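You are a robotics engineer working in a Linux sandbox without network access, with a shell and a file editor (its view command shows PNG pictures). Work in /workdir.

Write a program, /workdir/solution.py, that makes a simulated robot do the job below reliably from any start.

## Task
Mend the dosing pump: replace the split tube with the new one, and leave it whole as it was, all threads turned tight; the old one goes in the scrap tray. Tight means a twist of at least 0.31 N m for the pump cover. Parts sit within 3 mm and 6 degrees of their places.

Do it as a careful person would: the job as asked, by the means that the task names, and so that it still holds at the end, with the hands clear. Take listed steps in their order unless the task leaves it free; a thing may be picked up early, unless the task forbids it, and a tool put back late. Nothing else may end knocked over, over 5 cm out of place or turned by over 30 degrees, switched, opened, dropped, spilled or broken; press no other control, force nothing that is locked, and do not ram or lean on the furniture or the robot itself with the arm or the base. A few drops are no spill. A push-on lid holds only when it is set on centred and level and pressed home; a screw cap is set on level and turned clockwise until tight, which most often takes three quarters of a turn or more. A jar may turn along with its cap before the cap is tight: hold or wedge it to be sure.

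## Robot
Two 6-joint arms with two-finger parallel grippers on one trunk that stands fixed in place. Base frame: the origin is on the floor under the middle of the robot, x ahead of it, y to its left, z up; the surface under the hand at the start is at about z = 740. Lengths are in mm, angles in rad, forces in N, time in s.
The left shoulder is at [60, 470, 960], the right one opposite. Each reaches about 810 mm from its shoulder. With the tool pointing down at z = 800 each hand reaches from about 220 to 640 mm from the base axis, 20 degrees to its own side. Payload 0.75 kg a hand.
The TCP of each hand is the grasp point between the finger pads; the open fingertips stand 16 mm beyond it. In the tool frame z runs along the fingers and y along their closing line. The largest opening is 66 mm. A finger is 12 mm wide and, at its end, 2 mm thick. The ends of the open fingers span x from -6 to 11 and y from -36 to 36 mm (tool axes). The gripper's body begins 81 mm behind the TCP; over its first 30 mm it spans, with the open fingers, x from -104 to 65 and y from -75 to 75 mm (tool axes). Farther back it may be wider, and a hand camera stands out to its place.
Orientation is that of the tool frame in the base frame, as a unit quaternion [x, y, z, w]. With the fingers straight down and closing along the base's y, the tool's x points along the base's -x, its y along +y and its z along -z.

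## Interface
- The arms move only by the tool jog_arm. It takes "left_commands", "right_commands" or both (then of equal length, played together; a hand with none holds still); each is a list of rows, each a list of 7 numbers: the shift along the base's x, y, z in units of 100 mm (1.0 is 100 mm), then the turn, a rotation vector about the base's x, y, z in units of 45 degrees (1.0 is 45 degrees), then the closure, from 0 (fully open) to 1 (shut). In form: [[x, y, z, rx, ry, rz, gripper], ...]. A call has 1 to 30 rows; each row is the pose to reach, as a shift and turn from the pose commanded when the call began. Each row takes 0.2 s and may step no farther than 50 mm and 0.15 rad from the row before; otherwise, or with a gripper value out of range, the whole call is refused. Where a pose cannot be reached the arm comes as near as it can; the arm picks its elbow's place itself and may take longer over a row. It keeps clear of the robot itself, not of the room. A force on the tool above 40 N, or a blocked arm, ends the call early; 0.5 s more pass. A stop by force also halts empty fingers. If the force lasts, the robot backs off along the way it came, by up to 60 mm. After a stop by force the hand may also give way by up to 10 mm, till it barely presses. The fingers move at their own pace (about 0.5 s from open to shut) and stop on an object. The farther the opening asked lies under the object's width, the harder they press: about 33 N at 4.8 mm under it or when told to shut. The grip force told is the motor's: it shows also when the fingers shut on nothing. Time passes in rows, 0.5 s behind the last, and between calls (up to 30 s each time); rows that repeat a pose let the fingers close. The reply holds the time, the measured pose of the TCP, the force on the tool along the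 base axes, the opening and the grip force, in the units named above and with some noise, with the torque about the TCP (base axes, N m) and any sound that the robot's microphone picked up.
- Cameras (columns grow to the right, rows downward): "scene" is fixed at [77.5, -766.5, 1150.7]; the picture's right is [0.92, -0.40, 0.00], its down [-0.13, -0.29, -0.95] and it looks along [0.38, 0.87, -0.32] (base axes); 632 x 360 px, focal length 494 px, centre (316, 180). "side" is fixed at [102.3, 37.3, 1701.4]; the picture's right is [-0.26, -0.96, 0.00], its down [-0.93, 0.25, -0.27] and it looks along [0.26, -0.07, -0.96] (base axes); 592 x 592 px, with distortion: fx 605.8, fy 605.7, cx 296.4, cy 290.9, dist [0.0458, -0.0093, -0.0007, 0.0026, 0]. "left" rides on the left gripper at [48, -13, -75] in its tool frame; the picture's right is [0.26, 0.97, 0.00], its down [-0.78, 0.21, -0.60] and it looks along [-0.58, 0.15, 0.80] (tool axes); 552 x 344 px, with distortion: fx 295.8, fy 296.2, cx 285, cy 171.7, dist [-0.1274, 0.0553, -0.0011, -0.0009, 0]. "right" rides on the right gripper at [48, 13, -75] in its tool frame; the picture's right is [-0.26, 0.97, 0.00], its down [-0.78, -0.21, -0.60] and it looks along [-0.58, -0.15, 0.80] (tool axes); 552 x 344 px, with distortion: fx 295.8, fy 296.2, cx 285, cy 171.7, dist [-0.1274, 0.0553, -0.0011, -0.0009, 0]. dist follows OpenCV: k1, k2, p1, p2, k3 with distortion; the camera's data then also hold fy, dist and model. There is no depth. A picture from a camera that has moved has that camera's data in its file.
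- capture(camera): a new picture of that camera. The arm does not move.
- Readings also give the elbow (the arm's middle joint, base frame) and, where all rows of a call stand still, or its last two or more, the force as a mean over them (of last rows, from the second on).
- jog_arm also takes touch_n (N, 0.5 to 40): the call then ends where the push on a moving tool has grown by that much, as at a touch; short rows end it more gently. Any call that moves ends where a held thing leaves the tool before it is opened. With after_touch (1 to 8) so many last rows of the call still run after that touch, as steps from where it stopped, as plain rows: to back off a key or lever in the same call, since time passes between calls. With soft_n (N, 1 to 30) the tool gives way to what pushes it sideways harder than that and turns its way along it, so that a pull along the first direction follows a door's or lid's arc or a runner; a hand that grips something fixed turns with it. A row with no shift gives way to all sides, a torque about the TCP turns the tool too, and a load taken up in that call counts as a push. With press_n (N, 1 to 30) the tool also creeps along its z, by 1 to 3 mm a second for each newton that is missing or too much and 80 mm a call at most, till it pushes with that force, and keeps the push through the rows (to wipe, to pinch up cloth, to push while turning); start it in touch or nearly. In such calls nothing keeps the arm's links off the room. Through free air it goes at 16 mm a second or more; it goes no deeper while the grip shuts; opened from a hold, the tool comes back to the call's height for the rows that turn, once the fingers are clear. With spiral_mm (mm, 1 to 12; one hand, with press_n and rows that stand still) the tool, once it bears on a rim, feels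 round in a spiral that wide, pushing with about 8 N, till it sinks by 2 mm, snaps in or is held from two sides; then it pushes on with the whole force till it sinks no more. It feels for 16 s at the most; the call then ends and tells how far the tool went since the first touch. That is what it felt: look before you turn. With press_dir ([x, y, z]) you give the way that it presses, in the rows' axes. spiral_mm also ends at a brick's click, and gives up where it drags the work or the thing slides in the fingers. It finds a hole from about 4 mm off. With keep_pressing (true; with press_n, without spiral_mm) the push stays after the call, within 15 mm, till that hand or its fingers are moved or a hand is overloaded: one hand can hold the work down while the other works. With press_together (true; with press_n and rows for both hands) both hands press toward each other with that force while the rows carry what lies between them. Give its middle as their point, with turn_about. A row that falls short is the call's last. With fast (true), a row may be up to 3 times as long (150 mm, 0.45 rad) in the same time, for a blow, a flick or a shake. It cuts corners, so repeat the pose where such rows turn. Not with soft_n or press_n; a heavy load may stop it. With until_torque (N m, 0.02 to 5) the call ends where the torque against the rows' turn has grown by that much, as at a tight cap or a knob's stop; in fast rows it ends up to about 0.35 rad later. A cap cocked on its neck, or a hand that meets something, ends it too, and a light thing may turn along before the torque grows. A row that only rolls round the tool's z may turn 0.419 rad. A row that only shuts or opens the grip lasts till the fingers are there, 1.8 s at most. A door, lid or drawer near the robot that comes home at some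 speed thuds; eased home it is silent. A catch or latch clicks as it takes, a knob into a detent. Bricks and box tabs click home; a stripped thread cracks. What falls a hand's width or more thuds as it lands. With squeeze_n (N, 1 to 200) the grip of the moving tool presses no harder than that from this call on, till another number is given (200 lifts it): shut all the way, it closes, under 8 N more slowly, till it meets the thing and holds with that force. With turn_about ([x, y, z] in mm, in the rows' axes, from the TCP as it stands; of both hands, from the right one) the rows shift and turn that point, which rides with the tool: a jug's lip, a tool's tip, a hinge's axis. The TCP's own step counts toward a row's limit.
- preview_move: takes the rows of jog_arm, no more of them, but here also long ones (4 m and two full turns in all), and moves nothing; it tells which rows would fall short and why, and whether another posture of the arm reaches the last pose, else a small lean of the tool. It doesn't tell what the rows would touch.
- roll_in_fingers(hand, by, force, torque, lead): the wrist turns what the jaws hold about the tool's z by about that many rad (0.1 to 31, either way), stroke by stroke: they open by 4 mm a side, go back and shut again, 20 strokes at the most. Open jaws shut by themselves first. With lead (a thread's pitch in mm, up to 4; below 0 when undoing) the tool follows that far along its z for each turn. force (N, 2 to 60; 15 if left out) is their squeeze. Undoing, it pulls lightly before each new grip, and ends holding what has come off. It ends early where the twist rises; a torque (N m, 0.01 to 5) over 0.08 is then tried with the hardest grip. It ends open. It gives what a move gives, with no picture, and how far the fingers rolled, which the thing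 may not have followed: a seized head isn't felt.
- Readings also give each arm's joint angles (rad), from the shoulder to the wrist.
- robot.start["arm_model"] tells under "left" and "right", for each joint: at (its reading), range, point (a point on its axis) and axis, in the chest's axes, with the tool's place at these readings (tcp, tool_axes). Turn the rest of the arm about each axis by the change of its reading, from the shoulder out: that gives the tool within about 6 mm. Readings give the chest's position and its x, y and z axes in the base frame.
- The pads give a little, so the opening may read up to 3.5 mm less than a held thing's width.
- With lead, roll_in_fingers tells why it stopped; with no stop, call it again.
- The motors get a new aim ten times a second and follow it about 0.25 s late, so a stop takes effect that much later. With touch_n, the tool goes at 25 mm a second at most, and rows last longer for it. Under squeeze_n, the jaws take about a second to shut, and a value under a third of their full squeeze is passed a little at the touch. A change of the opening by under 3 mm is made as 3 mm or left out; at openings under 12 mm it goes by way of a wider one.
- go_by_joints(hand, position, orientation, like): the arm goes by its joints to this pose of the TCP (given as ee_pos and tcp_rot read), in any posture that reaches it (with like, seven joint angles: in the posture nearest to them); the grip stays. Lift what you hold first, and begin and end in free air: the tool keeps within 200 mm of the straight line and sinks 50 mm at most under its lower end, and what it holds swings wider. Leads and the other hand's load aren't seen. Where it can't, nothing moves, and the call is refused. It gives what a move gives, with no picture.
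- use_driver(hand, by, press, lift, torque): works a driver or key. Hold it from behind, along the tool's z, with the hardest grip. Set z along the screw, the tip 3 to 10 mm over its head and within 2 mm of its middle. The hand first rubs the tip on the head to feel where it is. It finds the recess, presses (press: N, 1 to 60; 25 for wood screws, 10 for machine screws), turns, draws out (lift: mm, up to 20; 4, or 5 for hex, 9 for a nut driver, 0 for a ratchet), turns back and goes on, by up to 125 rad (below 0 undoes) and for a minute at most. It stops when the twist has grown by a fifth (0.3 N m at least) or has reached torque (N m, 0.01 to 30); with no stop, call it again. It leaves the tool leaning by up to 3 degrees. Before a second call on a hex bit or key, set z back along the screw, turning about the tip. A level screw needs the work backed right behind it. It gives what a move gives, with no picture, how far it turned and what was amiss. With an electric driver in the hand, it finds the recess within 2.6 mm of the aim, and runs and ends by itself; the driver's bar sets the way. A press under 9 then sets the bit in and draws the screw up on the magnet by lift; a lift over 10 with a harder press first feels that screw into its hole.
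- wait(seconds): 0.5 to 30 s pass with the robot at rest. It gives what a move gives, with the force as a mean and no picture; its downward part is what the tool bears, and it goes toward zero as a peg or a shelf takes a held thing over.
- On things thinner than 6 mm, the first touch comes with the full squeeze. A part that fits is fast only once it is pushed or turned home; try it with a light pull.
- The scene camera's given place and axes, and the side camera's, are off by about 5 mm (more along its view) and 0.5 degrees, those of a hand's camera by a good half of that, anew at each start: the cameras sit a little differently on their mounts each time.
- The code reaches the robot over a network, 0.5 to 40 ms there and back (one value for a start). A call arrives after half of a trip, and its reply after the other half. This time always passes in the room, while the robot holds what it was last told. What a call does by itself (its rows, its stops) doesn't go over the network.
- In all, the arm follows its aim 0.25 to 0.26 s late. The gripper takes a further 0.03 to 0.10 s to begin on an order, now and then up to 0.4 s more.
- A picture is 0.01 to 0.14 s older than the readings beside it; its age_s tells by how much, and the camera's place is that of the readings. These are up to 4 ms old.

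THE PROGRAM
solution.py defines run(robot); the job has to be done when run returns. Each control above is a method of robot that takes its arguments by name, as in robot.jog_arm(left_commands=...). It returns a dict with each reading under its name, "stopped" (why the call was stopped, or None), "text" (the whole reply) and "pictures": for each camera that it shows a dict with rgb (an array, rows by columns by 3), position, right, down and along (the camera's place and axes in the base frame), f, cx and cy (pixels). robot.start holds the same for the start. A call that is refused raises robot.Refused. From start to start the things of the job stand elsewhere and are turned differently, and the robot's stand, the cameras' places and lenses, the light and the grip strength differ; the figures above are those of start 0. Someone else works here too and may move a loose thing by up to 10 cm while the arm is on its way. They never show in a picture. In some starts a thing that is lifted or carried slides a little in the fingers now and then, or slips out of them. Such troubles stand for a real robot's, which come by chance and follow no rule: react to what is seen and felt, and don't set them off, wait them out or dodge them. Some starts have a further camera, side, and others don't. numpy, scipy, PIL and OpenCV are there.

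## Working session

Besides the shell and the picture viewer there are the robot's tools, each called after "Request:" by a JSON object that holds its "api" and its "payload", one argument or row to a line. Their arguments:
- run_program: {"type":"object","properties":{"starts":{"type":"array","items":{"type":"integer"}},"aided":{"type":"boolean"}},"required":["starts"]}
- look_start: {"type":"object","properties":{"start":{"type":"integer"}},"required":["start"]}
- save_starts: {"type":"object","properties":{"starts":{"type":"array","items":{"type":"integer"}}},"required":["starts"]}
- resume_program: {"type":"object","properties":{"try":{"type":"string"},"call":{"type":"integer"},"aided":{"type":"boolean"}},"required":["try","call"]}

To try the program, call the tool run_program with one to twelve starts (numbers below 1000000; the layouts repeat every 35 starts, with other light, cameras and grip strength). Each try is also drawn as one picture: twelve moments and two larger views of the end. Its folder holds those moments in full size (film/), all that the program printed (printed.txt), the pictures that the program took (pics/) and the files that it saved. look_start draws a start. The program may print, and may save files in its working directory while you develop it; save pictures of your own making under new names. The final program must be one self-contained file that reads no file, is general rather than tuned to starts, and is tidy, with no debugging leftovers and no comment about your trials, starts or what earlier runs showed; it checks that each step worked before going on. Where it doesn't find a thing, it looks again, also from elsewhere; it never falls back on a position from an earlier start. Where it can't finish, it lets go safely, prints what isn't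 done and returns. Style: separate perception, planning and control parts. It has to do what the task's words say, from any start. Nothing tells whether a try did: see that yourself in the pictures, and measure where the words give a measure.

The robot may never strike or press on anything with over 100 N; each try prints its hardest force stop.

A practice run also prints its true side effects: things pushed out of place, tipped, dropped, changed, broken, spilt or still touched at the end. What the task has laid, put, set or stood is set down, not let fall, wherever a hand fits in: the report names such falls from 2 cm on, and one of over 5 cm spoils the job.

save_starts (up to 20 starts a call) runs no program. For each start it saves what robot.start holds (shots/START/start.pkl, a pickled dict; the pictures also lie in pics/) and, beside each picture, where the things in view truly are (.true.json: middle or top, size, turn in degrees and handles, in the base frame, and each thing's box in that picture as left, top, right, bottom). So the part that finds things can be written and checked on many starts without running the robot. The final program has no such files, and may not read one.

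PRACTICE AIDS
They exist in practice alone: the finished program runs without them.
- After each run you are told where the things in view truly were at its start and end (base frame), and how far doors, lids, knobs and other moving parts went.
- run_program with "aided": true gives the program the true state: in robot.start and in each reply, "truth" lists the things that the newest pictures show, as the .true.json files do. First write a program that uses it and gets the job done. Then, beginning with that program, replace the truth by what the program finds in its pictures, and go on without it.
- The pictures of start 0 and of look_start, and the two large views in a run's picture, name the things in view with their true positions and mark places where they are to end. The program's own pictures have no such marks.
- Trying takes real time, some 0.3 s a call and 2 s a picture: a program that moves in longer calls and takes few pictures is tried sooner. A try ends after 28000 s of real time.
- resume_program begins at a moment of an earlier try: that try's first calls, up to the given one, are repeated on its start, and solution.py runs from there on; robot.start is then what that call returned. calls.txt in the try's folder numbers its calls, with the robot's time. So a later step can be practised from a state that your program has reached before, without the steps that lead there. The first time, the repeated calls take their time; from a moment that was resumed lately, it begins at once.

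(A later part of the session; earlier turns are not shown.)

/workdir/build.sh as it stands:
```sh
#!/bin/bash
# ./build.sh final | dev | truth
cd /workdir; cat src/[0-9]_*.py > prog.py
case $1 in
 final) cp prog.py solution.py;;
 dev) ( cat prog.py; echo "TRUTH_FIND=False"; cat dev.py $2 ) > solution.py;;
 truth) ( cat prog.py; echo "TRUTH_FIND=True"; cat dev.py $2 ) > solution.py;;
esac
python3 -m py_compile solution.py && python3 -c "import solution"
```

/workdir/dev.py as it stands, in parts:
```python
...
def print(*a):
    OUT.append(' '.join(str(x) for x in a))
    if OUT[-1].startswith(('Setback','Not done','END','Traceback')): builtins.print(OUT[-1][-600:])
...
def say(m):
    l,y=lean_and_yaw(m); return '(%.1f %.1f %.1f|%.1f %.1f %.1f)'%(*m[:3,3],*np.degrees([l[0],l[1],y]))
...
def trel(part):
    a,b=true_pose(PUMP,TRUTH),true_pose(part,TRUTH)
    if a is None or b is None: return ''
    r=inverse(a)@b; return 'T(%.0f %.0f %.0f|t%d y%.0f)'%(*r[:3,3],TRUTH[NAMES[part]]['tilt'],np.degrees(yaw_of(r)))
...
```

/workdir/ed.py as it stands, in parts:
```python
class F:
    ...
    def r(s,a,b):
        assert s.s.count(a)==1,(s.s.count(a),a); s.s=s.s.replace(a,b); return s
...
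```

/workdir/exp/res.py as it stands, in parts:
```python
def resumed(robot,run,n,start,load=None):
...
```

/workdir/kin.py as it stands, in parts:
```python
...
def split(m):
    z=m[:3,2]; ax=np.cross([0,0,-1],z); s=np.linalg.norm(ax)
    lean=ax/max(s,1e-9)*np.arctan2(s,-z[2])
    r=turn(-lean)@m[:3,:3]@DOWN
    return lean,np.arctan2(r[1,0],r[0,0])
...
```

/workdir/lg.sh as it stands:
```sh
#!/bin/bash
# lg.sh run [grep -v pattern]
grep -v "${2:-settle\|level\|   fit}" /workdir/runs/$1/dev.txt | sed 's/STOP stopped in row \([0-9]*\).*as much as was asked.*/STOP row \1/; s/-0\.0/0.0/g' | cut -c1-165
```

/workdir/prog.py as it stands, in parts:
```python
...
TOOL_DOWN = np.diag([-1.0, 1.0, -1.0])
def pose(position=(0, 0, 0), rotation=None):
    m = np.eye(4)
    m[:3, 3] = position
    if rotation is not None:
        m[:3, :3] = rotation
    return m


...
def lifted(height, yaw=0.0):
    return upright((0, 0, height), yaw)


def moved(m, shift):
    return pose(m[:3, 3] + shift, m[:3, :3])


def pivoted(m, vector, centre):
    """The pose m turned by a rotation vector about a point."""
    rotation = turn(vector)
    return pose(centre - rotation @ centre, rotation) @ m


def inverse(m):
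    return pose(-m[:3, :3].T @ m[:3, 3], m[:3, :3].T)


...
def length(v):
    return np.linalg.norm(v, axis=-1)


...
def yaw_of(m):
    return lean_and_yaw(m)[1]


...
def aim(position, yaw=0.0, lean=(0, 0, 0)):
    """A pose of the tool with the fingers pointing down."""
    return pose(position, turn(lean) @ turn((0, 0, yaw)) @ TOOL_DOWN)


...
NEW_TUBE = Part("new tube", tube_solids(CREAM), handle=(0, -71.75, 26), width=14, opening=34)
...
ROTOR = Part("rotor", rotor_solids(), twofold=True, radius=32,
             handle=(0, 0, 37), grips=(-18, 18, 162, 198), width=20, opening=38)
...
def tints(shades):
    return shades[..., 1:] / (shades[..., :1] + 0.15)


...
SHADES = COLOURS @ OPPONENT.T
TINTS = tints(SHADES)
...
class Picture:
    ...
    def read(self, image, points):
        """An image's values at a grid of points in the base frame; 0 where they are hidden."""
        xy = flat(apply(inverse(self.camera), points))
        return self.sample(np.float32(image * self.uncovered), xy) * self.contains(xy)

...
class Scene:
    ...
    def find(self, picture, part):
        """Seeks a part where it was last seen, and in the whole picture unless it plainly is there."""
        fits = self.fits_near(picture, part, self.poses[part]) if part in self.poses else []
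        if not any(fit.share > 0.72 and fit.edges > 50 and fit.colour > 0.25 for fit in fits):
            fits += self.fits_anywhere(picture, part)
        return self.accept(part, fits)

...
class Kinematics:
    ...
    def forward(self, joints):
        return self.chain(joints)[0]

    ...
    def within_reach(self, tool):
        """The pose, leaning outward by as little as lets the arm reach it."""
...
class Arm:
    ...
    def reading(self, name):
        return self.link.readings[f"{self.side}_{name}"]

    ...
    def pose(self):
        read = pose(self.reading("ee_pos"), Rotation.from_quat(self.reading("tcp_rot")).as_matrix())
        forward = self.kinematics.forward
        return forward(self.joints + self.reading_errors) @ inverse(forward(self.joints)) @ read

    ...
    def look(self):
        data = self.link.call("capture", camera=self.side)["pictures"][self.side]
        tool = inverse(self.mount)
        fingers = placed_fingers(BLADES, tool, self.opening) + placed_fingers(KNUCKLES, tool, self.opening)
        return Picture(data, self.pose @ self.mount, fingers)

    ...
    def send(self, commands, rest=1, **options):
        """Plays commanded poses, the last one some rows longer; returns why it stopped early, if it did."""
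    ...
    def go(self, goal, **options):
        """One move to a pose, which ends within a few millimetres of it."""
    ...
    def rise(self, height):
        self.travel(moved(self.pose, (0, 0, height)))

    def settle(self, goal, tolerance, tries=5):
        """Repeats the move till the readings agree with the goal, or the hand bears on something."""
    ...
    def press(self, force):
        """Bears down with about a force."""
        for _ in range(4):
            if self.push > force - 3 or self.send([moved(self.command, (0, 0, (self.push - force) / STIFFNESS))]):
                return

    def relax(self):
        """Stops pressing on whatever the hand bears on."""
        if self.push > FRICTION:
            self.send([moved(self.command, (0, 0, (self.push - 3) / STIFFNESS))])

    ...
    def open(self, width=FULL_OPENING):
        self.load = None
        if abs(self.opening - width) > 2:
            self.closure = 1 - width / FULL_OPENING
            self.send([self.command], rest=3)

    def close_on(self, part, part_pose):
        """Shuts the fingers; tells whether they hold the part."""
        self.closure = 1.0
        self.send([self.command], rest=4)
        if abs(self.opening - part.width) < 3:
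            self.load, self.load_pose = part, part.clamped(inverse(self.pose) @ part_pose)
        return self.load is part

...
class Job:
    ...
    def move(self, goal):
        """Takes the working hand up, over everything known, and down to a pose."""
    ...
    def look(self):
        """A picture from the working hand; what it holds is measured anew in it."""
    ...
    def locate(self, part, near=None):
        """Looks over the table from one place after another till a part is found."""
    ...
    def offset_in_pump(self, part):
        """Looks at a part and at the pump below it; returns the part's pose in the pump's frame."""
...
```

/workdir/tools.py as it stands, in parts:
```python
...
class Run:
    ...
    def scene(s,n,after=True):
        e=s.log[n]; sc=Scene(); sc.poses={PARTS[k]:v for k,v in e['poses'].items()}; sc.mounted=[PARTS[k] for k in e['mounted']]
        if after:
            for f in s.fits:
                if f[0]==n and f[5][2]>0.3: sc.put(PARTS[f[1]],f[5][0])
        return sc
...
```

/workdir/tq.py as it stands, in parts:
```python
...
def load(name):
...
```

View /workdir/v/a.png

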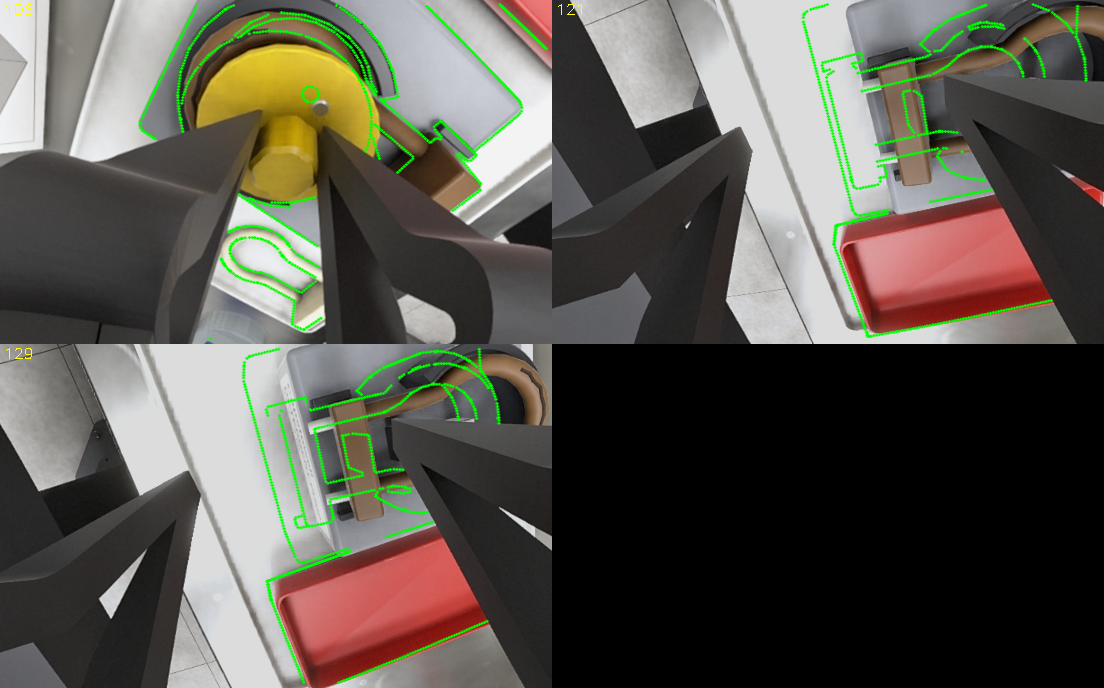

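```bash
cd /workdir && cat ed.py; sed -n 1,40p ev.py; ls runs | wc -l; ./lg.sh 025_start26 | sed -n '/fit the new tube/,/fit the rotor/p' | cut -c1-140; ./lg.sh 025_start12 | sed -n '/scrap tray\./,$p' | cut -c1-140
```

```text
class F:
    def __init__(s,n):
        import glob; s.p=glob.glob(f'/workdir/src/{n}_*.py')[0] if isinstance(n,int) else n; s.s=open(s.p).read()
    def r(s,a,b):
        assert s.s.count(a)==1,(s.s.count(a),a); s.s=s.s.replace(a,b); return s
    def between(s,a,b,new):
        i=s.s.index(a); j=s.s.index(b,i) if b else len(s.s); s.s=s.s[:i]+new+s.s[j:]; return s
    def __enter__(s): return s
    def __exit__(s,e,*a):
        if e is None: open(s.p,'w').write(s.s)
"""Offline check: relative poses of parts over the pump, replayed from logs."""
from tools import *
import prog
def collect(pat):
    data=[]
    for d in sorted(glob.glob('runs/'+pat)):
        try: r=Run(d[5:])
        except Exception: continue
        for n,e in r.log.items():
            T=e['truth']
            pf=[f for f in r.fits if f[0]==n and f[1]=='pump']
            if 'dosing pump' not in T or not pf or max(f[5][2] for f in pf)<0.35: continue
            for part in (COVER,ROTOR,NEW_TUBE,OLD_TUBE):
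                fs=[f for f in r.fits if f[0]==n and f[1]==part.name and f[3]!=tuple(HUNG)]
                if not fs or NAMES[part] not in T or T[NAMES[part]]['tilt']>9: continue
                rel=inverse(true_pose(PUMP,T))@true_pose(part,T)
                if length(rel[:2,3])>15: continue
                data.append((r,n,part,rel,T[NAMES[part]]['tilt'],fs[0],max(pf,key=lambda f:f[5][2])))
    return data
def test(data,verbose=True,only=None):
    E={}
    for r,n,part,rel,tilt,f0,pf in data:
        if only and part not in only: continue
        p=r.picture(n); e=r.log[n]; sc=r.scene(n,False); held=e['load']==part.name
        tool=p.camera@inverse(e['mount'])
        sc.put(PUMP,pf[5][0]); sc.unmount(part); sc.poses[part]=f0[2]
        if held:
            g=inverse(tool)@f0[2]; g[1,3]-=apply(g,part.handle)[1]; sc.poses[part]=tool@g
            ok=sc.refine_held(p,part,tool); sc.put(PUMP,pf[2]); sc.refine_pump(p); share=sc.fit(p,PUMP,sc.poses[PUMP],STEADY).share
        else:
            f=sc.fit(p,PUMP,pf[5][0],NEAR); sc.put(PUMP,f.pose); share=f.share; ok=sc.accept(part,sc.fits_near(p,part,f0[2]))
        m=sc.in_pump(part); c=part.middle
        d=np.r_[apply(m,c)-apply(rel,c) if part is not COVER else m[:3,3]-rel[:3,3],np.degrees(tilt_of(m))-tilt,(np.degrees(yaw_of(m)-yaw_of(rel))+90)%180-90,share,sc.fit(p,part,sc.poses[part],NEAR).share]
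        E.setdefault((part.name,held),[]).append(d)
        if verbose and (not ok or abs(d[2])>4 or length(d[:2])>3.2 or abs(d[3])>4 or abs(d[4])>5): print('   ',r.name,n,part.name,'held' if held else '',ok,d)
    for k,v in sorted(E.items()): v=np.array(v); print(*k,len(v),'mean',v.mean(0).round(2),'sd',v.std(0)[:5].round(1))
if __name__=='__main__': test(collect(sys.argv[1]),len(sys.argv)>2)
63
Done: fit the new tube.
   plan rotor left (0.0 0.0 37.0|0.0 0.0 -18.0)  [379, 523]
   plan rotor left (0.0 0.0 37.0|0.0 0.0 -18.0)  [379, 520]
[179] close_on l (417.3 356.2 777.2|-0.1 -0.2 -91.0) s374 F 6 -2 -1 M 0.06 -0.15 0.07 tw0.07 w 20.1
[183] rel rotor (3.3 -0.5 50.0|-0.2 -0.9 -2.8) T(3 -0 49|t1 y0) 0.86 0.81 F 8 -10 -1
[185] rel rotor (-1.1 0.5 33.5|0.0 0.7 3.3) T(0 0 33|t0 y3) 0.89 0.76 F 0 -1 3
[190] rel rotor (1.9 -0.3 23.1|-0.1 0.0 -3.3) T(3 -0 22|t1 y-1) 0.84 0.76 F 9 -12 -2
[195] rel rotor (-0.9 0.5 22.6|-0.2 0.3 3.2) T(0 0 22|t1 y3) 0.85 0.73 F -9 10 0
[198] rel rotor (0.6 -0.1 22.1|-0.3 -0.1 -0.3) T(2 -0 21|t1 y0) 0.86 0.72 F 9 -11 -2
[202] press l (394.7 78.4 846.0|-1.1 -1.0 -96.0) s516 F -2 4 23 M 0.41 0.33 0.07 tw0.07 w 20.3
[203] rel rotor (-0.4 0.3 4.2|1.3 3.4 -0.1) T(1 0 3|t2 y0) 0.83 0.68 F -2 4 23
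[208] rel rotor (-1.6 1.2 23.5|-0.1 0.8 -3.3) T(-1 1 22|t1 y0) 0.82 0.76 F -8 9 0
[212] rel rotor (0.1 0.1 23.2|-0.1 0.2 3.1) T(1 0 22|t0 y3) 0.86 0.76 F -1 0 -4
[216] press l (394.6 79.6 846.1|-5.8 -0.8 -95.9) s504 F -4 6 23 M 0.49 0.39 0.03 tw0.06 w 20.3
[217] rel rotor (-1.0 0.0 5.4|1.0 2.9 0.4) T(-0 -1 3|t0 y0) 0.80 0.64 F -4 6 23
[222] rel rotor (0.4 0.8 24.3|-0.5 -1.5 0.1) T(0 1 23|t2 y1) 0.88 0.79 F -8 8 0
[225] rel rotor (0.2 0.2 23.3|0.0 0.1 0.2) T(1 0 22|t0 y1) 0.88 0.77 F -7 10 0
[228] rel rotor (-0.4 0.3 15.3|0.3 -0.2 -0.8) T(0 0 14|t1 y0) 0.89 0.77 F -6 10 32
[233] rel rotor (1.7 1.0 24.6|0.4 0.3 -0.5) T(2 1 23|t1 y1) 0.88 0.75 F 9 -10 -2
[238] rel rotor (-0.1 0.2 23.8|0.0 -0.2 -2.8) T(0 0 23|t0 y1) 0.87 0.73 F -8 7 0
[241] press l (394.2 79.8 845.2|-8.5 -1.8 -92.2) s494 F -3 4 23 M 0.69 0.63 -0.16 tw0.09 w 20.3
[242] rel rotor (-0.4 -0.3 4.2|0.8 2.2 -5.6) T(0 0 2|t1 y4) 0.77 0.61 F -3 4 23
[247] rel rotor (5.1 1.9 33.2|0.3 -2.4 4.3) T(5 1 33|t2 y6) 0.90 0.75 F -6 6 0
[252] rel rotor (-0.2 -0.2 24.6|-0.2 0.1 -0.2) T(1 -1 23|t1 y2) 0.88 0.77 F 5 -6 -3
[256] press l (394.8 83.3 846.2|-9.9 -2.5 -90.4) s487 F -6 10 24 M 0.51 0.45 0.07 tw0.01 w 20.3
[257] rel rotor (-0.5 0.0 4.8|1.1 2.6 -8.9) T(-0 -0 3|t1 y2) 0.75 0.61 F -6 10 24
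Setback: the rotor does not go into its place.
[260] lower l (394.6 83.3 846.3|-9.9 -2.5 -90.5) s487 F -3 3 9 M -0.12 -0.19 0.01 tw0.02 w 20.3
   plan rotor left (0.0 0.0 37.0|0.0 0.0 -18.0)  [527, 520]
   plan rotor left (0.0 0.0 37.0|0.0 0.0 -18.0)  [527, 520]
   plan rotor left (0.0 0.0 37.0|0.0 0.0 -18.0)  [520, 520]
[276] close_on l (395.7 81.3 844.4|-0.1 0.1 -92.7) s520 F 0 0 3 M 0.0 0.06 0.07 tw0.07 w 20.1
[277] rel rotor (-0.5 -1.1 1.4|0.4 1.7 -1.5) T(-0 -0 0|t1 y0) 0.84 0.58 F 0 0 3
[282] rel rotor (0.0 -0.3 0.9|0.1 0.3 0.1) T(-0 -0 0|t0 y0) 0.79 0.95 0.99 F 8 -10 -1
Done: fit the rotor.
Done: put the split tube in the scrap tray.
   plan new tube left (0.0 -71.8 26.0|0.0 -10.0 180.0)  [427, 550]
   plan new tube left (0.0 -71.8 26.0|0.0 -10.0 180.0)  [427, 545]
[140] close_on l (353.1 133.0 771.2|-9.7 0.9 85.0) s424 F 0 1 0 M 0.06 0.04 0.07 tw0.08 w 14.0
[144] rel new tube (3.5 -0.7 49.9|0.5 0.1 -0.8) T(3 -1 49|t0 y-1) 0.88 0.88 F 1 -3 3
[146] rel new tube (-1.0 0.2 32.6|-0.3 0.0 -0.1) T(-1 0 32|t1 y0) 0.87 0.82 F 2 -2 4
[151] rel new tube (-0.5 0.9 16.3|0.0 -6.9 1.5) T(-2 1 16|t7 y2) 0.80 0.87 F -6 6 1
[157] press l (368.8 0.4 833.3|-9.0 2.8 74.8) s546 F -4 6 10 M 0.01 0.27 -0.19 tw-0.14 w 14.0
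[158] rel new tube (-0.7 -0.8 0.4|0.0 0.5 -0.1) T(-1 -1 0|t0 y0) 0.87 0.78 F -4 6 10
[164] rel new tube (0.3 -0.6 1.6|0.1 0.0 0.0) T(0 -0 0|t0 y0) 0.89 0.89 0.89 F 0 2 -5
Done: fit the new tube.
   plan rotor right (0.0 0.0 37.0|-4.6 14.3 18.0)  [371, 558]
   plan rotor right (0.0 0.0 37.0|-4.6 14.3 18.0)  [371, 567]
[183] close_on r (456.0 -343.9 776.3|-0.7 -15.3 178.2) s366 F 3 1 2 M 0.01 0.03 0.03 tw0.03 w 20.4
[188] rel rotor (-4.7 1.2 60.6|-0.1 2.3 -0.3) T(-4 0 60|t1 y0) 0.83 0.78 F 5 5 3
[191] rel rotor (1.0 -1.6 29.9|-0.7 0.1 -0.1) T(0 -1 29|t2 y0) 0.91 0.64 F 1 -1 -4
[196] rel rotor (0.0 -1.7 24.4|-0.4 0.0 0.1) T(0 -1 23|t2 y0) 0.88 0.66 F -4 -4 -4
[201] rel rotor (0.5 1.1 22.2|-0.4 1.4 0.2) T(1 2 20|t2 y1) 0.90 0.65 F 6 7 -4
[206] rel rotor (0.3 -0.3 22.2|0.0 -0.2 0.3) T(0 -0 20|t4 y1) 0.93 0.68 F 14 16 -1
[212] press r (451.1 -12.3 844.2|12.8 -0.3 -87.3) s573 F -4 -4 22 M -0.3 0.28 -0.11 tw-0.17 w 20.2
[213] rel rotor (-0.6 -0.1 4.3|0.8 -0.8 3.1) T(-1 0 2|t4 y0) 0.84 0.65 F -4 -4 22
[218] rel rotor (-1.5 1.1 27.0|-0.3 2.0 0.3) T(-1 1 26|t2 y0) 0.86 0.57 F -1 -2 2
[223] rel rotor (0.6 -0.7 20.5|-0.4 1.2 -0.4) T(1 -0 19|t1 y0) 0.90 0.62 F 14 16 -1
[228] press r (451.0 -12.5 844.0|10.9 -0.9 -90.2) s577 F -7 -9 24 M -0.27 0.22 -0.13 tw-0.16 w 20.2
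[229] rel rotor (-0.6 -0.3 4.1|0.6 -0.8 0.3) T(-1 0 2|t3 y0) 0.87 0.59 F -7 -9 24
[234] rel rotor (0.4 0.2 20.9|-0.7 2.5 0.0) T(1 1 19|t0 y0) 0.92 0.59 F -7 -9 -1
[239] rel rotor (-1.0 0.4 23.6|-0.1 0.8 0.1) T(-1 0 22|t2 y0) 0.86 0.60 F 6 5 -4
[244] rel rotor (-0.8 0.1 24.2|0.3 -0.8 0.2) T(-1 0 22|t3 y0) 0.91 0.63 F 15 17 -1
[247] rel rotor (-0.5 -0.2 4.6|0.0 0.0 -0.1) T(-1 -1 2|t2 y0) 0.89 0.62 F 6 7 13
[252] rel rotor (-0.9 1.6 23.9|-0.4 1.9 -0.6) T(-0 1 22|t1 y0) 0.89 0.70 F 8 8 -3
[257] rel rotor (0.9 -1.0 22.7|0.2 -1.0 0.3) T(0 -1 21|t2 y1) 0.91 0.67 F 7 10 -3
[262] rel rotor (0.7 1.2 22.1|-0.2 0.5 -0.3) T(2 0 20|t2 y0) 0.88 0.72 F -7 -7 0
[268] press r (451.2 -11.7 844.0|9.0 -1.7 -90.2) s581 F -2 -3 23 M -0.3 0.23 0.03 tw0.06 w 20.2
[269] rel rotor (-0.6 0.1 4.0|1.3 -1.7 0.0) T(-1 -1 2|t4 y0) 0.85 0.65 F -2 -3 23
[274] rel rotor (0.6 -0.5 22.9|-1.6 4.4 -0.2) T(1 -1 22|t3 y0) 0.86 0.50 F -14 -15 -1
[276] rel rotor (0.8 0.3 22.0|0.1 -0.1 -0.4) T(1 -0 22|t2 y0) 0.91 0.44 F -16 -17 -3
[281] press r (451.8 -12.0 842.3|7.1 -1.1 -90.1) s587 F 0 -1 22 M -0.27 0.49 -0.17 tw-0.22 w 20.2
[282] rel rotor (-1.2 0.1 1.1|-0.3 2.4 -0.2) T(-0 1 0|t0 y1) 0.83 0.53 F 0 -1 22
[288] rel rotor (-0.7 -0.4 2.8|-1.4 2.8 3.2) T(0 -0 0|t0 y3) 0.82 0.88 0.96 F -8 -9 -4
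Done: fit the rotor.
   plan cover right (0.0 0.0 63.0|0.0 15.0 0.0)  [313, 561]
   plan cover right (0.0 0.0 63.0|0.0 15.0 0.0)  [313, 564]
[303] close_on r (362.8 -344.2 784.7|15.2 0.3 -89.2) s313 F -2 0 0 M 0.07 -0.11 0.0 tw0.03 w 11.1
[307] rel cover (-2.5 0.1 43.9|0.2 -0.1 0.0) T(-3 1 44|t1 y0) 0.87 0.87 0.62 F 9 10 1
[310] rel cover (0.2 -0.1 32.3|-0.3 -0.3 0.0) T(-1 0 32|t1 y0) 0.95 0.96 0.60 F -1 -1 -7
[315] rel cover (-0.6 -1.3 10.4|0.3 0.2 -6.9) T(-1 -1 10|t1 y-7) 0.90 0.91 0.51 F 2 3 2
[320] rel cover (1.2 -0.1 11.8|0.0 -0.2 -6.7) T(-0 1 12|t1 y-6) 0.93 0.94 0.53 F -1 -1 -6
[322] rel cover (0.0 0.1 10.9|-0.2 -0.1 -7.0) T(-1 0 10|t1 y-7) 0.94 0.91 0.49 F -6 -5 0
[323] press r (455.3 -15.4 877.9|14.3 -6.4 -112.7) s562 F 3 3 7 M -0.28 0.24 0.15 tw0.12 w 11.2
[324] rel cover (-2.4 2.4 6.7|0.2 0.1 -7.2) T(-2 2 6|t1 y-7) 0.93 0.93 0.54 F 3 3 7
[329] rel cover (2.3 -0.8 8.7|0.2 -0.3 -6.1) T(1 1 10|t2 y-6) 0.87 0.90 0.51 F -10 -12 -3
[334] rel cover (0.8 -1.0 7.0|-0.1 -0.3 -6.4) T(-1 0 8|t2 y-7) 0.88 0.89 0.53 F 11 12 -2
[336] rel cover (-0.1 0.3 8.7|-0.2 0.1 -6.8) T(-1 1 10|t2 y-7) 0.89 0.91 0.53 F 10 12 -3
[337] press r (455.6 -16.9 879.6|14.6 -6.5 -113.4) s560 F 3 3 6 M -0.27 0.25 0.03 tw0.00 w 11.2
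[338] rel cover (-0.8 2.3 7.2|0.1 0.0 -7.3) T(-2 3 8|t1 y-7) 0.89 0.89 0.55 F 3 3 6
[342] rel cover (-0.6 -0.1 10.8|0.1 0.1 -6.6) T(-1 0 12|t1 y-7) 0.92 0.91 0.55 F 11 12 -2
[343] press r (454.6 -16.0 878.8|15.2 -6.8 -112.9) s557 F 3 4 6 M -0.37 0.11 0.1 tw0.11 w 11.1
[344] rel cover (-1.4 1.4 6.7|0.1 0.0 -7.3) T(-2 2 8|t1 y-7) 0.93 0.92 0.56 F 3 4 6
[349] rel cover (-0.1 1.0 10.8|0.1 0.2 -6.9) T(-0 1 12|t1 y-7) 0.93 0.93 0.61 F 0 1 -6
[353] rel cover (-0.6 -0.3 10.4|0.1 -0.1 -6.9) T(-1 0 12|t0 y-7) 0.92 0.91 0.60 F -2 -2 2
[354] press r (453.3 -16.9 876.1|15.4 -6.7 -112.8) s555 F 2 3 9 M 0.04 0.04 -0.11 tw-0.12 w 11.1
[355] rel cover (-0.6 -0.1 5.3|-0.2 0.0 -7.6) T(-1 0 6|t2 y-7) 0.96 0.97 0.56 F 2 3 9
[361] rel cover (0.9 -0.3 4.8|0.4 0.2 -7.6) T(-0 1 4|t0 y-7) 0.73 1.00 1.00 F 0 -1 -6
   anywhere364 pump 0.69/512 c0.34 (455.6 -18.0 807.6|-0.5 -0.6 -105.6) T(439.5 -19.9 807|t0 y-105)
[365] roll r (440.0 -40.1 944.3|2.8 -1.2 61.9) s593 F 0 -1 1 M 0.05 0.17 0.1 tw0.09 w 66.0
[372] close_on r (451.0 -17.2 874.9|2.5 -2.0 66.4) s598 F -15 -16 1 M 0.25 0.04 0.12 tw0.11 w 11.2
[375] roll r (451.1 -15.3 872.1|4.2 -2.7 -119.6) s593 F -4 -3 2 M 0.02 0.05 0.21 tw0.20 w 11.2
   anywhere383 pump 0.67/537 c0.38 (451.6 -15.2 807.4|-0.3 -0.2 -105.8) T(439.5 -19.9 807|t0 y-105)
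[384] roll r (436.8 -39.9 934.4|2.3 -2.2 55.5) s587 F 15 17 2 M -0.1 0.08 0.1 tw0.10 w 66.0
[391] close_on r (451.1 -15.6 871.0|2.2 -1.8 59.9) s600 F -14 -17 0 M 0.11 -0.1 0.13 tw0.13 w 11.2
[394] roll r (450.5 -15.4 868.2|1.9 -1.8 -118.6) s599 F -12 -15 3 M -0.21 0.06 0.72 tw0.72 w 13.8
   anywhere402 pump 0.68/543 c0.38 (450.6 -13.6 806.9|0.2 -0.2 -105.8) T(440.5 -19.9 807|t0 y-105)
[403] roll r (432.9 -39.1 932.6|1.5 -2.0 56.5) s587 F 9 11 0 M 0.01 0.07 0.09 tw0.09 w 65.8
[409] close_on r (450.4 -15.7 869.2|1.8 -1.9 73.1) s599 F -12 -14 2 M 0.22 0.03 0.08 tw0.07 w 11.2
[411] STOP stopped in row 3 (right hand): the torque grew by the amount asked; the commanded pose is now the measured one
[411] roll r (450.6 -15.6 869.2|1.9 -2.0 68.4) s599 F -14 -16 -4 M 0.25 0.01 0.04 tw0.03 w 12.0
[412] roll r (450.5 -15.1 869.1|2.0 -2.2 68.5) s599 F 6 6 4 M 0.08 0.12 0.53 tw0.53 w 11.9
[413] roll r (450.6 -15.6 869.2|1.9 -2.2 67.6) s599 F -13 -17 -3 M 0.15 0.08 0.61 tw0.60 w 12.1
Done: screw the cover on tight.
END 417 calls 571.8 s; cpu 27 new tubeT(-0 2 0|t0 y0) rotorT(0 -0 0|t0 y3)
```

```bash
cd /workdir && cat exp/res.py; ls exp; sed -n 214,232p runs/024_start25/calls.txt | cut -c1-200; sed -n 196,206p runs/025_start26/calls.txt | cut -c1-160
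```

```text
def resumed(robot,run,n,start,load=None):
    class Fake: pass
    f=Fake(); f.start=pickle.load(open(f'/workdir/shots/{start}/start.pkl','rb'))
    j=JOB[0]=Job(f); link=j.arms[0].link; link.robot=robot; link.readings.update(robot.start); N[0]=n
    log=pickle.load(open(f'/workdir/runs/{run}/log.pkl','rb'))['log']; e=min((x for x in log if x['n']>n),key=lambda x:x['n'])
    P={p.name:p for p in NAMES}
    j.scene.poses={P[k]:v for k,v in e['poses'].items()}; j.scene.mounted=[P[k] for k in e['mounted']]
    for a in j.arms:
        x=[x for x in log if x['side']==a.side and x['n']<=n]
        if x: a.reading_errors=x[-1]['errors']
        a.assume_command(np.zeros(6)); a.closure=1-a.opening/66
        if a.side==e['side']: j.arm=a
    return j
def guarded(f):
    def run(robot):
        try: f(robot)
        except Exception: print(traceback.format_exc())
        finally:
            pickle.dump(dict(log=LOG,moves=MOVES,fits=FITS),open('log.pkl','wb')); open('dev.txt','w').write('\n'.join(OUT)+'\n')
    return run
e1.py
e2.py
e3.py
e4.py
e5.py
e6.py
head.py
res.py
x1.py
x2.py
214 330.5 s capture
215 331.8 s jog_arm
216 331.8 s capture
217 333.2 s jog_arm
218 334.3 s jog_arm
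219 335.2 s jog_arm
220 336.2 s jog_arm
221 337.1 s jog_arm
222 337.1 s capture
223 338.3 s jog_arm
224 340.6 s jog_arm
225 342.0 s jog_arm
226 343.5 s jog_arm
227 345.0 s jog_arm
228 345.1 s capture
229 345.4 s capture
230 346.7 s jog_arm
231 348.2 s jog_arm
232 348.2 s capture
196 276.3 s jog_arm
197 277.4 s jog_arm
198 277.4 s capture
199 278.8 s jog_arm
200 279.9 s jog_arm
201 280.8 s jog_arm
202 281.7 s jog_arm
203 281.7 s capture
204 283.3 s jog_arm
205 284.4 s jog_arm
206 285.5 s jog_arm
```

```bash
cd /workdir && python3 - <<'E'
from ed import F
with F(2) as f:
    f.r('''    """How much shades look like a material, from 0 to 1."""
    light = (shades[..., 0] - SHADES[material, 0]) / (0.1 + 0.2 * SHADES[material, 0])
    tint = length(tints(shades) - TINTS[material]) / (0.035 + 0.25 * length(TINTS[material]))
''','''    """How much shades look like a material, from 0 to 1. A strong colour is known mainly by its hue."""
    strength, seen = length(TINTS[material]), tints(shades)
    seen = seen / np.maximum(length(seen) / np.maximum(strength, 0.7), 1)[..., None]
    light = (shades[..., 0] - SHADES[material, 0]) / (0.1 + 0.2 * SHADES[material, 0]) / (1 + 2 * strength ** 2)
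    tint = length(seen - TINTS[material]) / (0.035 + 0.25 * strength)
''')
with F(5) as f:
    f.r('''HOVER = pose((0, 0, -24))       # from a grip back to where the fingers are just clear
''','''HOVER = pose((0, 0, -24))       # from a grip back to where the fingers are just clear
FARTHER = pose((40, 0, -90))    # from a view back to a wider one
''')
    f.r('''            if not self.scene.find(picture, part):
                self.locate(part)
            elif''','''            if not self.scene.find(picture, part):
                self.move(before @ view @ FARTHER)
                if not self.scene.find(self.look(), part):
                    self.locate(part)
            elif''')
E
cat > exp/x3.py <<'E'
exec(open('/workdir/exp/res.py').read())
def held(j,run,n,part):
    d=pickle.load(open(f'/workdir/runs/{run}/log.pkl','rb')); a=j.arm
    m=[m for m in d['moves'] if m[9]==n][-1]
    a.command=a.kinematics.forward(m[4]); a.closure=1.0; a.load=part
    f=[f for f in d['fits'] if f[0]>n and f[1]==part.name][0]
    a.load_pose=inverse(a.pose)@f[2]
def state(j,tag):
    o=j.offset_in_pump(ROTOR); builtins.print(tag,say(o),trel(ROTOR),'tube',trel(NEW_TUBE),'F',np.round(j.arm.reading('ft_force')),'M',j.arm.reading('moment'),'z %.1f'%j.arm.pose[2,3])
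@guarded
def run(robot):
    import json
    run_,n,start,variants=json.load(open('/workdir/exp/cfg.json'))[str(round(robot.start['time_s'],1))]
    j=resumed(robot,run_,n,start); held(j,run_,n,ROTOR); a=j.arm
    state(j,'start')
    for v in variants:
        c=a.command
        if v=='circle': a.send([moved(c,(5*np.cos(t),5*np.sin(t),0)) for t in np.linspace(0,4*np.pi,17)]+[c])
        if v=='twist': a.send([c@lifted(0,t) for t in (0.05,0.1,0.1,0,-0.1,-0.1,0,0.1,0.1,0,-0.1,-0.1,0)])
        if v=='rock': a.send([pivoted(c,0.05*np.array([np.cos(t),np.sin(t),0]),j.scene.poses[ROTOR][:3,3]) for t in np.linspace(0,4*np.pi,17)]+[c])
        if v=='relax': a.relax()
        if v=='release':
            a.relax(); a.open(38)
        if v=='regrip':
            a.close_on(ROTOR,j.scene.poses[ROTOR]); a.press(25)
        if v=='poke':
            a.rise(30); a.closure=1.0; a.send([a.command],rest=4)
            g=j.scene.poses[ROTOR]@aim((4,0,36+16+6),yaw_of(inverse(j.scene.poses[ROTOR])@a.pose@pose(rotation=TOOL_DOWN)))
            g=a.kinematics.within_reach(g)
            a.settle(g,1.0); a.go(moved(g,(0,0,-8))); a.press(25); builtins.print('poke F',a.reading('ft_force')); a.relax(); a.rise(40); a.open()
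        state(j,v)
E
python3 - <<'E'
import json
def t(run,n): return [l.split()[1] for l in open(f'/workdir/runs/{run}/calls.txt') if l.split()[0]==str(n)][0]
cfg={}
for run,n,s in (('024_start25',221,25),('025_start26',202,26),('025_start26',216,26),('025_start12',212,12),('025_start12',228,12)):
    cfg[t(run,n)]=[run,n,s,['twist','circle','rock','release','poke']]
json.dump(cfg,open('/workdir/exp/cfg.json','w')); print(cfg)
E
ls shots | tr '\n' ' '; ./build.sh dev exp/x3.py
```

```text
{'337.1': ['024_start25', 221, 25, ['twist', 'circle', 'rock', 'release', 'poke']], '281.7': ['025_start26', 202, 26, ['twist', 'circle', 'rock', 'release', 'poke']], '294.5': ['025_start26', 216, 26, ['twist', 'circle', 'rock', 'release', 'poke']], '321.8': ['025_start12', 212, 12, ['twist', 'circle', 'rock', 'release', 'poke']], '336.4': ['025_start12', 228, 12, ['twist', 'circle', 'rock', 'release', 'poke']]}
0 1 10 11 12 13 14 15 16 17 18 19 2 20 21 22 23 24 25 26 27 28 29 3 30 31 32 33 34 35 36 37 38 39 4 5 6 7 8 9 
```

Request:
{"api": "resume_program", "payload": {
  "try": "024_start25",
  "call": 221,
  "aided": true
}}

```text
start 25: the program ran to its end; ended at 372 s after 25 calls; force stops 0; side effects: none; picture: runs/026_start25/film.png
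truly, at the start (base frame, mm): dosing pump middle [392.0, -18.0, 789.0], turned -99.0 degrees; new tube middle [337.0, 109.0, 760.0], turned -88.0 degrees; pump rotor middle [407.0, -20.0, 825.0], turned -99.0 degrees; pump cover middle [407.0, -20.0, 849.0], turned -99.0 degrees; split tube middle [380.0, -16.0, 822.0], turned -99.0 degrees; scrap tray top [407.0, -197.0, 749.0], turned -88.0 degrees; scrap tray middle [407.0, -197.0, 760.0], turned -88.0 degrees; service tray middle [411.0, -48.0, 748.0], turned -88.0 degrees; blue coupling middle [361.0, -391.0, 748.0], turned 0.0 degrees; red coupling middle [447.0, -381.0, 748.0], turned 0.0 degrees; detergent pack middle [565.0, -404.0, 822.0], turned -90.0 degrees
truly, at the end (base frame, mm): dosing pump middle [396.0, -19.0, 789.0], turned -99.0 degrees; new tube middle [385.0, -17.0, 822.0], turned -99.0 degrees; pump rotor middle [410.0, -21.0, 825.0], turned -99.0 degrees; pump cover middle [306.0, -334.0, 763.0], turned -2.0 degrees; split tube middle [405.0, -199.0, 764.0], turned -88.0 degrees; scrap tray top [407.0, -196.0, 749.0], turned -88.0 degrees; service tray middle [411.0, -48.0, 748.0], turned -88.0 degrees; scrap tray middle [407.0, -196.0, 760.0], turned -88.0 degrees; pump leaflet middle [720.0, -34.0, 873.0], turned -89.0 degrees; red coupling middle [447.0, -381.0, 748.0], turned 0.0 degrees; blue coupling middle [361.0, -391.0, 748.0], turned 0.0 degrees; detergent pack middle [565.0, -404.0, 822.0], turned -90.0 degrees
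start (-0.3 -0.1 3.1|-0.5 2.0 0.1) T(1 0 2|t2 y-2) tube T(-0 -0 0|t0 y-0) F [-8. -9. 22.] M [-0.39, 0.42, -0.05] z 846.4
twist (-0.6 -0.0 3.3|0.1 2.3 -1.8) T(-0 0 2|t2 y-2) tube T(-0 -0 0|t0 y-0) F [-3. -4. 16.] M [-0.21, 0.1, 0.33] z 843.0
circle (-0.5 -0.0 3.2|0.0 2.2 0.7) T(-0 0 2|t2 y-3) tube T(-1 -0 0|t0 y-0) F [ 4.  4. 16.] M [-0.19, 0.1, 0.09] z 842.7
rock (-0.2 0.2 1.2|0.4 0.4 0.6) T(-1 1 0|t1 y-3) tube T(-0 1 0|t0 y-0) F [-5. -4. 11.] M [0.28, 0.05, 0.0] z 840.3
release (0.1 -0.3 0.6|-0.3 0.4 -3.0) T(-0 0 0|t0 y-2) tube T(0 1 0|t0 y-1) F [-2. -3.  0.] M [0.07, -0.11, 0.02] z 840.9
poke F [-1.6, -1.1, 21.9]
poke (-0.4 -0.3 1.5|0.1 1.0 -0.7) T(-0 -1 0|t0 y-0) tube T(-0 1 0|t0 y-0) F [ 2.  2. -3.] M [0.06, 0.04, 0.04] z 867.4
```

Request:
{"api": "resume_program", "payload": {
  "try": "025_start26",
  "call": 216,
  "aided": true
}}

```text
start 26: the program ran to its end; ended at 325 s after 22 calls; force stops 0; side effects: none; picture: runs/027_start26/film.png
truly, at the start (base frame, mm): dosing pump middle [369.0, 68.0, 789.0], turned -79.0 degrees; new tube middle [353.0, 235.0, 760.0], turned -87.0 degrees; pump rotor middle [384.0, 71.0, 825.0], turned -79.0 degrees; pump cover middle [384.0, 71.0, 849.0], turned -79.0 degrees; split tube middle [357.0, 66.0, 822.0], turned -79.0 degrees; scrap tray top [400.0, -92.0, 749.0], turned -87.0 degrees; service tray middle [402.0, 56.0, 748.0], turned -87.0 degrees; scrap tray middle [400.0, -92.0, 760.0], turned -87.0 degrees; pump leaflet middle [691.0, 158.0, 873.0], turned -85.0 degrees; blue coupling middle [361.0, -341.0, 748.0], turned 0.0 degrees; red coupling middle [447.0, -331.0, 748.0], turned 0.0 degrees
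truly, at the end (base frame, mm): dosing pump middle [371.0, 66.0, 789.0], turned -78.0 degrees; new tube middle [360.0, 64.0, 822.0], turned -77.0 degrees; pump rotor middle [386.0, 61.0, 835.0], turned -78.0 degrees; pump cover middle [303.0, 358.0, 763.0], turned -180.0 degrees; split tube middle [399.0, -95.0, 764.0], turned -87.0 degrees; scrap tray top [401.0, -94.0, 749.0], turned -87.0 degrees; service tray middle [403.0, 55.0, 748.0], turned -87.0 degrees; scrap tray middle [401.0, -94.0, 760.0], turned -87.0 degrees; blue coupling middle [361.0, -341.0, 748.0], turned 0.0 degrees; red coupling middle [318.0, -451.0, 748.0], turned 0.0 degrees; black plug middle [275.0, -483.0, 748.0], turned 180.0 degrees; pump leaflet middle [691.0, 158.0, 873.0], turned -85.0 degrees; red coupling middle [447.0, -331.0, 748.0], turned 0.0 degrees; blue coupling middle [404.0, -501.0, 748.0], turned 0.0 degrees; detergent pack middle [564.0, -355.0, 822.0], turned -90.0 degrees; rinse aid pack middle [564.0, -456.0, 822.0], turned -90.0 degrees
start (-1.0 0.1 5.2|1.0 2.9 0.1) T(-0 -1 3|t0 y0) tube T(-0 -1 0|t0 y1) F [-3.  5. 25.] M [0.46, 0.39, 0.01] z 846.0
twist (-0.3 -0.6 1.7|1.0 2.6 -2.6) T(-0 -1 0|t0 y0) tube T(1 1 0|t0 y0) F [-5.  6. 19.] M [0.44, 0.42, 0.06] z 842.6
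circle (-0.4 -0.1 1.8|1.0 3.0 0.1) T(0 0 0|t0 y0) tube T(1 1 0|t0 y0) F [-2.  2. 20.] M [0.56, 0.58, 0.05] z 842.5
rock (-1.0 0.3 3.0|1.4 3.2 -0.2) T(0 0 0|t1 y0) tube T(1 2 0|t0 y0) F [-1.  2. 21.] M [0.6, 0.5, -0.02] z 842.5
release (-1.1 0.1 3.0|0.9 4.2 1.4) T(0 0 0|t1 y2) tube T(0 1 0|t0 y1) F [ 2. -1. -0.] M [-0.06, 0.02, -0.01] z 842.8
poke F [-0.8, 0.9, 24.9]
o),trel(ROTOR),'tube',trel(NEW_TUBE),'F',np.round(j.arm.reading('ft_force')),'M',j.arm.reading('moment'),'z %.1f'%j.arm.pose[2,3])
  File "solution.py", line 1624, in <lambda>
    old=getattr(cls,name); setattr(cls,name,lambda self,*a,**k:f(old,self,*a,**k)); return f
                                                               ~^^^^^^^^^^^^^^^^^
  File "solution.py", line 1667, in _
    try: r=old(self,part)
           ~~~^^^^^^^^^^^
  File "solution.py", line 1238, in offset_in_pump
    raise Setback(f"the {part.name} is not where it was")
<run_path>.Setback: the rotor is not where it was
```

```bash
cd /workdir && python3 - <<'E'
s=open('exp/x3.py').read()
s=s.replace("        if v=='relax'","        if v=='both': a.send([pivoted(c@lifted(0,0.07*np.sin(1.5*t)),0.05*np.array([np.cos(t),np.sin(t),0]),j.scene.poses[ROTOR][:3,3]) for t in np.linspace(0,4*np.pi,19)]+[c])\n        if v=='relax'")
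open('exp/x3.py','w').write(s)
import json
c=json.load(open('exp/cfg.json'))
for v in c.values(): v[3]=['both','both','release']
json.dump(c,open('exp/cfg.json','w'))
E
./build.sh dev exp/x3.py
```

```text
(no output)
```

Request:
{"api": "resume_program", "payload": {
  "try": "024_start25",
  "call": 221,
  "aided": true
}}

```text
start 25: the program ran to its end; ended at 351 s after 8 calls; force stops 0; side effects: pump rotor is still touched; picture: runs/028_start25/film.png
truly, at the start (base frame, mm): dosing pump middle [392.0, -18.0, 789.0], turned -99.0 degrees; new tube middle [337.0, 109.0, 760.0], turned -88.0 degrees; pump rotor middle [407.0, -20.0, 825.0], turned -99.0 degrees; pump cover middle [407.0, -20.0, 849.0], turned -99.0 degrees; split tube middle [380.0, -16.0, 822.0], turned -99.0 degrees; scrap tray top [407.0, -197.0, 749.0], turned -88.0 degrees; scrap tray middle [407.0, -197.0, 760.0], turned -88.0 degrees; service tray middle [411.0, -48.0, 748.0], turned -88.0 degrees; blue coupling middle [361.0, -391.0, 748.0], turned 0.0 degrees; red coupling middle [447.0, -381.0, 748.0], turned 0.0 degrees; detergent pack middle [565.0, -404.0, 822.0], turned -90.0 degrees
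truly, at the end (base frame, mm): dosing pump middle [395.0, -19.0, 789.0], turned -99.0 degrees; new tube middle [384.0, -17.0, 822.0], turned -98.0 degrees; pump rotor middle [410.0, -21.0, 825.0], turned -101.0 degrees; pump cover middle [306.0, -334.0, 763.0], turned -2.0 degrees; split tube middle [405.0, -199.0, 764.0], turned -88.0 degrees; scrap tray top [407.0, -196.0, 749.0], turned -88.0 degrees; service tray middle [411.0, -48.0, 748.0], turned -88.0 degrees; scrap tray middle [407.0, -196.0, 760.0], turned -88.0 degrees; pump leaflet middle [720.0, -34.0, 873.0], turned -89.0 degrees; red coupling middle [447.0, -381.0, 748.0], turned 0.0 degrees; detergent pack middle [565.0, -404.0, 822.0], turned -90.0 degrees
start (-0.2 -0.1 3.1|-0.6 2.1 -0.0) T(1 0 2|t2 y-2) tube T(-0 -0 0|t0 y-0) F [-8. -9. 22.] M [-0.39, 0.42, -0.05] z 846.4
both (-0.3 0.1 1.0|0.1 0.4 -0.5) T(-0 0 0|t0 y-3) tube T(-1 1 0|t0 y1) F [-6. -8. 14.] M [0.2, 0.18, 0.04] z 840.5
both (-0.1 -0.1 1.3|-0.0 0.0 -0.9) T(-0 0 0|t1 y-2) tube T(-1 1 0|t0 y1) F [-7. -7. 13.] M [0.23, 0.13, 0.1] z 840.5
release (0.0 -0.5 0.6|-0.6 0.4 -1.9) T(-0 0 0|t0 y-2) tube T(-1 1 0|t0 y1) F [-3. -2.  1.] M [0.06, -0.1, -0.01] z 841.0
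```

Request:
{"api": "resume_program", "payload": {
  "try": "025_start26",
  "call": 202,
  "aided": true
}}

```text
start 26: the program ran to its end; ended at 294 s after 8 calls; force stops 0; side effects: pump rotor is still touched; picture: runs/029_start26/film.png
truly, at the start (base frame, mm): dosing pump middle [369.0, 68.0, 789.0], turned -79.0 degrees; new tube middle [353.0, 235.0, 760.0], turned -87.0 degrees; pump rotor middle [384.0, 71.0, 825.0], turned -79.0 degrees; pump cover middle [384.0, 71.0, 849.0], turned -79.0 degrees; split tube middle [357.0, 66.0, 822.0], turned -79.0 degrees; scrap tray top [400.0, -92.0, 749.0], turned -87.0 degrees; service tray middle [402.0, 56.0, 748.0], turned -87.0 degrees; scrap tray middle [400.0, -92.0, 760.0], turned -87.0 degrees; pump leaflet middle [691.0, 158.0, 873.0], turned -85.0 degrees; blue coupling middle [361.0, -341.0, 748.0], turned 0.0 degrees; red coupling middle [447.0, -331.0, 748.0], turned 0.0 degrees
truly, at the end (base frame, mm): dosing pump middle [370.0, 67.0, 789.0], turned -78.0 degrees; new tube middle [359.0, 64.0, 822.0], turned -78.0 degrees; pump rotor middle [384.0, 70.0, 825.0], turned -76.0 degrees; pump cover middle [303.0, 358.0, 763.0], turned -180.0 degrees; split tube middle [399.0, -95.0, 764.0], turned -87.0 degrees; scrap tray top [401.0, -93.0, 749.0], turned -87.0 degrees; service tray middle [402.0, 55.0, 748.0], turned -87.0 degrees; scrap tray middle [401.0, -93.0, 760.0], turned -87.0 degrees; blue coupling middle [361.0, -341.0, 748.0], turned 0.0 degrees; red coupling middle [318.0, -451.0, 748.0], turned 0.0 degrees; pump leaflet middle [691.0, 158.0, 873.0], turned -85.0 degrees; black plug middle [275.0, -483.0, 748.0], turned 180.0 degrees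; red coupling middle [447.0, -331.0, 748.0], turned 0.0 degrees; blue coupling middle [404.0, -501.0, 748.0], turned 0.0 degrees; detergent pack middle [564.0, -355.0, 822.0], turned -90.0 degrees; rinse aid pack middle [564.0, -456.0, 822.0], turned -90.0 degrees
start (-0.2 0.2 3.9|1.3 3.2 -0.3) T(1 0 3|t2 y0) tube T(-0 -1 0|t0 y1) F [-2.  4. 24.] M [0.43, 0.33, 0.01] z 845.9
both (-0.1 0.2 1.5|1.1 2.2 -3.1) T(0 0 0|t1 y0) tube T(1 1 0|t0 y0) F [ 1. -0. 18.] M [0.54, 0.33, 0.04] z 841.9
both (-0.0 0.2 1.5|1.4 2.2 -3.0) T(0 0 0|t1 y0) tube T(1 1 0|t0 y0) F [ 1.  0. 19.] M [0.55, 0.35, -0.01] z 842.0
release (-0.5 -0.1 1.5|-1.8 1.1 3.5) T(-0 -1 0|t1 y2) tube T(1 1 0|t0 y0) F [ 3. -2.  7.] M [0.19, 0.04, 0.05] z 842.0
```

Request:
{"api": "resume_program", "payload": {
  "try": "025_start12",
  "call": 212,
  "aided": true
}}

```text
start 12: the program ran to its end; ended at 335 s after 8 calls; force stops 0; side effects: pump rotor is still touched; pump body is still touched; picture: runs/030_start12/film.png
truly, at the start (base frame, mm): dosing pump middle [424.0, -17.0, 789.0], turned -104.0 degrees; new tube middle [399.0, 127.0, 760.0], turned -94.0 degrees; pump rotor middle [438.0, -21.0, 825.0], turned -104.0 degrees; pump cover middle [438.0, -21.0, 849.0], turned -104.0 degrees; split tube middle [412.0, -14.0, 822.0], turned -104.0 degrees; scrap tray top [432.0, -184.0, 749.0], turned -94.0 degrees; service tray middle [454.0, -37.0, 748.0], turned -94.0 degrees; scrap tray middle [432.0, -184.0, 760.0], turned -94.0 degrees; pump leaflet middle [735.0, 44.0, 873.0], turned -92.0 degrees
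truly, at the end (base frame, mm): dosing pump middle [425.0, -17.0, 789.0], turned -105.0 degrees; new tube middle [413.0, -14.0, 822.0], turned -105.0 degrees; pump rotor middle [439.0, -20.0, 827.0], turned -105.0 degrees; pump cover middle [351.0, -346.0, 763.0], turned -89.0 degrees; split tube middle [433.0, -184.0, 764.0], turned -95.0 degrees; scrap tray top [433.0, -184.0, 749.0], turned -94.0 degrees; service tray middle [454.0, -37.0, 748.0], turned -94.0 degrees; scrap tray middle [433.0, -184.0, 760.0], turned -94.0 degrees; pump leaflet middle [735.0, 44.0, 873.0], turned -92.0 degrees; red coupling middle [497.0, -431.0, 748.0], turned 0.0 degrees; blue coupling middle [411.0, -441.0, 748.0], turned 0.0 degrees
start (-0.5 -0.1 4.3|0.8 -0.9 3.1) T(-1 0 2|t4 y0) tube T(0 -0 0|t0 y0) F [-4. -5. 22.] M [-0.26, 0.29, -0.09] z 844.1
both (-0.1 0.1 3.5|1.9 -2.5 4.1) T(-1 -1 2|t5 y0) tube T(0 -0 0|t0 y0) F [-12. -11.  17.] M [0.44, -0.13, 0.15] z 842.9
both (-0.5 0.2 3.6|2.2 -1.4 3.6) T(-1 -1 2|t5 y0) tube T(0 -0 0|t0 y0) F [-7. -3. 15.] M [0.15, -0.2, 0.02] z 843.5
release (-0.8 -0.2 4.9|-1.0 0.3 3.1) T(-1 -1 2|t4 y0) tube T(0 -0 0|t0 y0) F [-1.  5. 12.] M [0.02, 0.13, -0.07] z 842.5
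```

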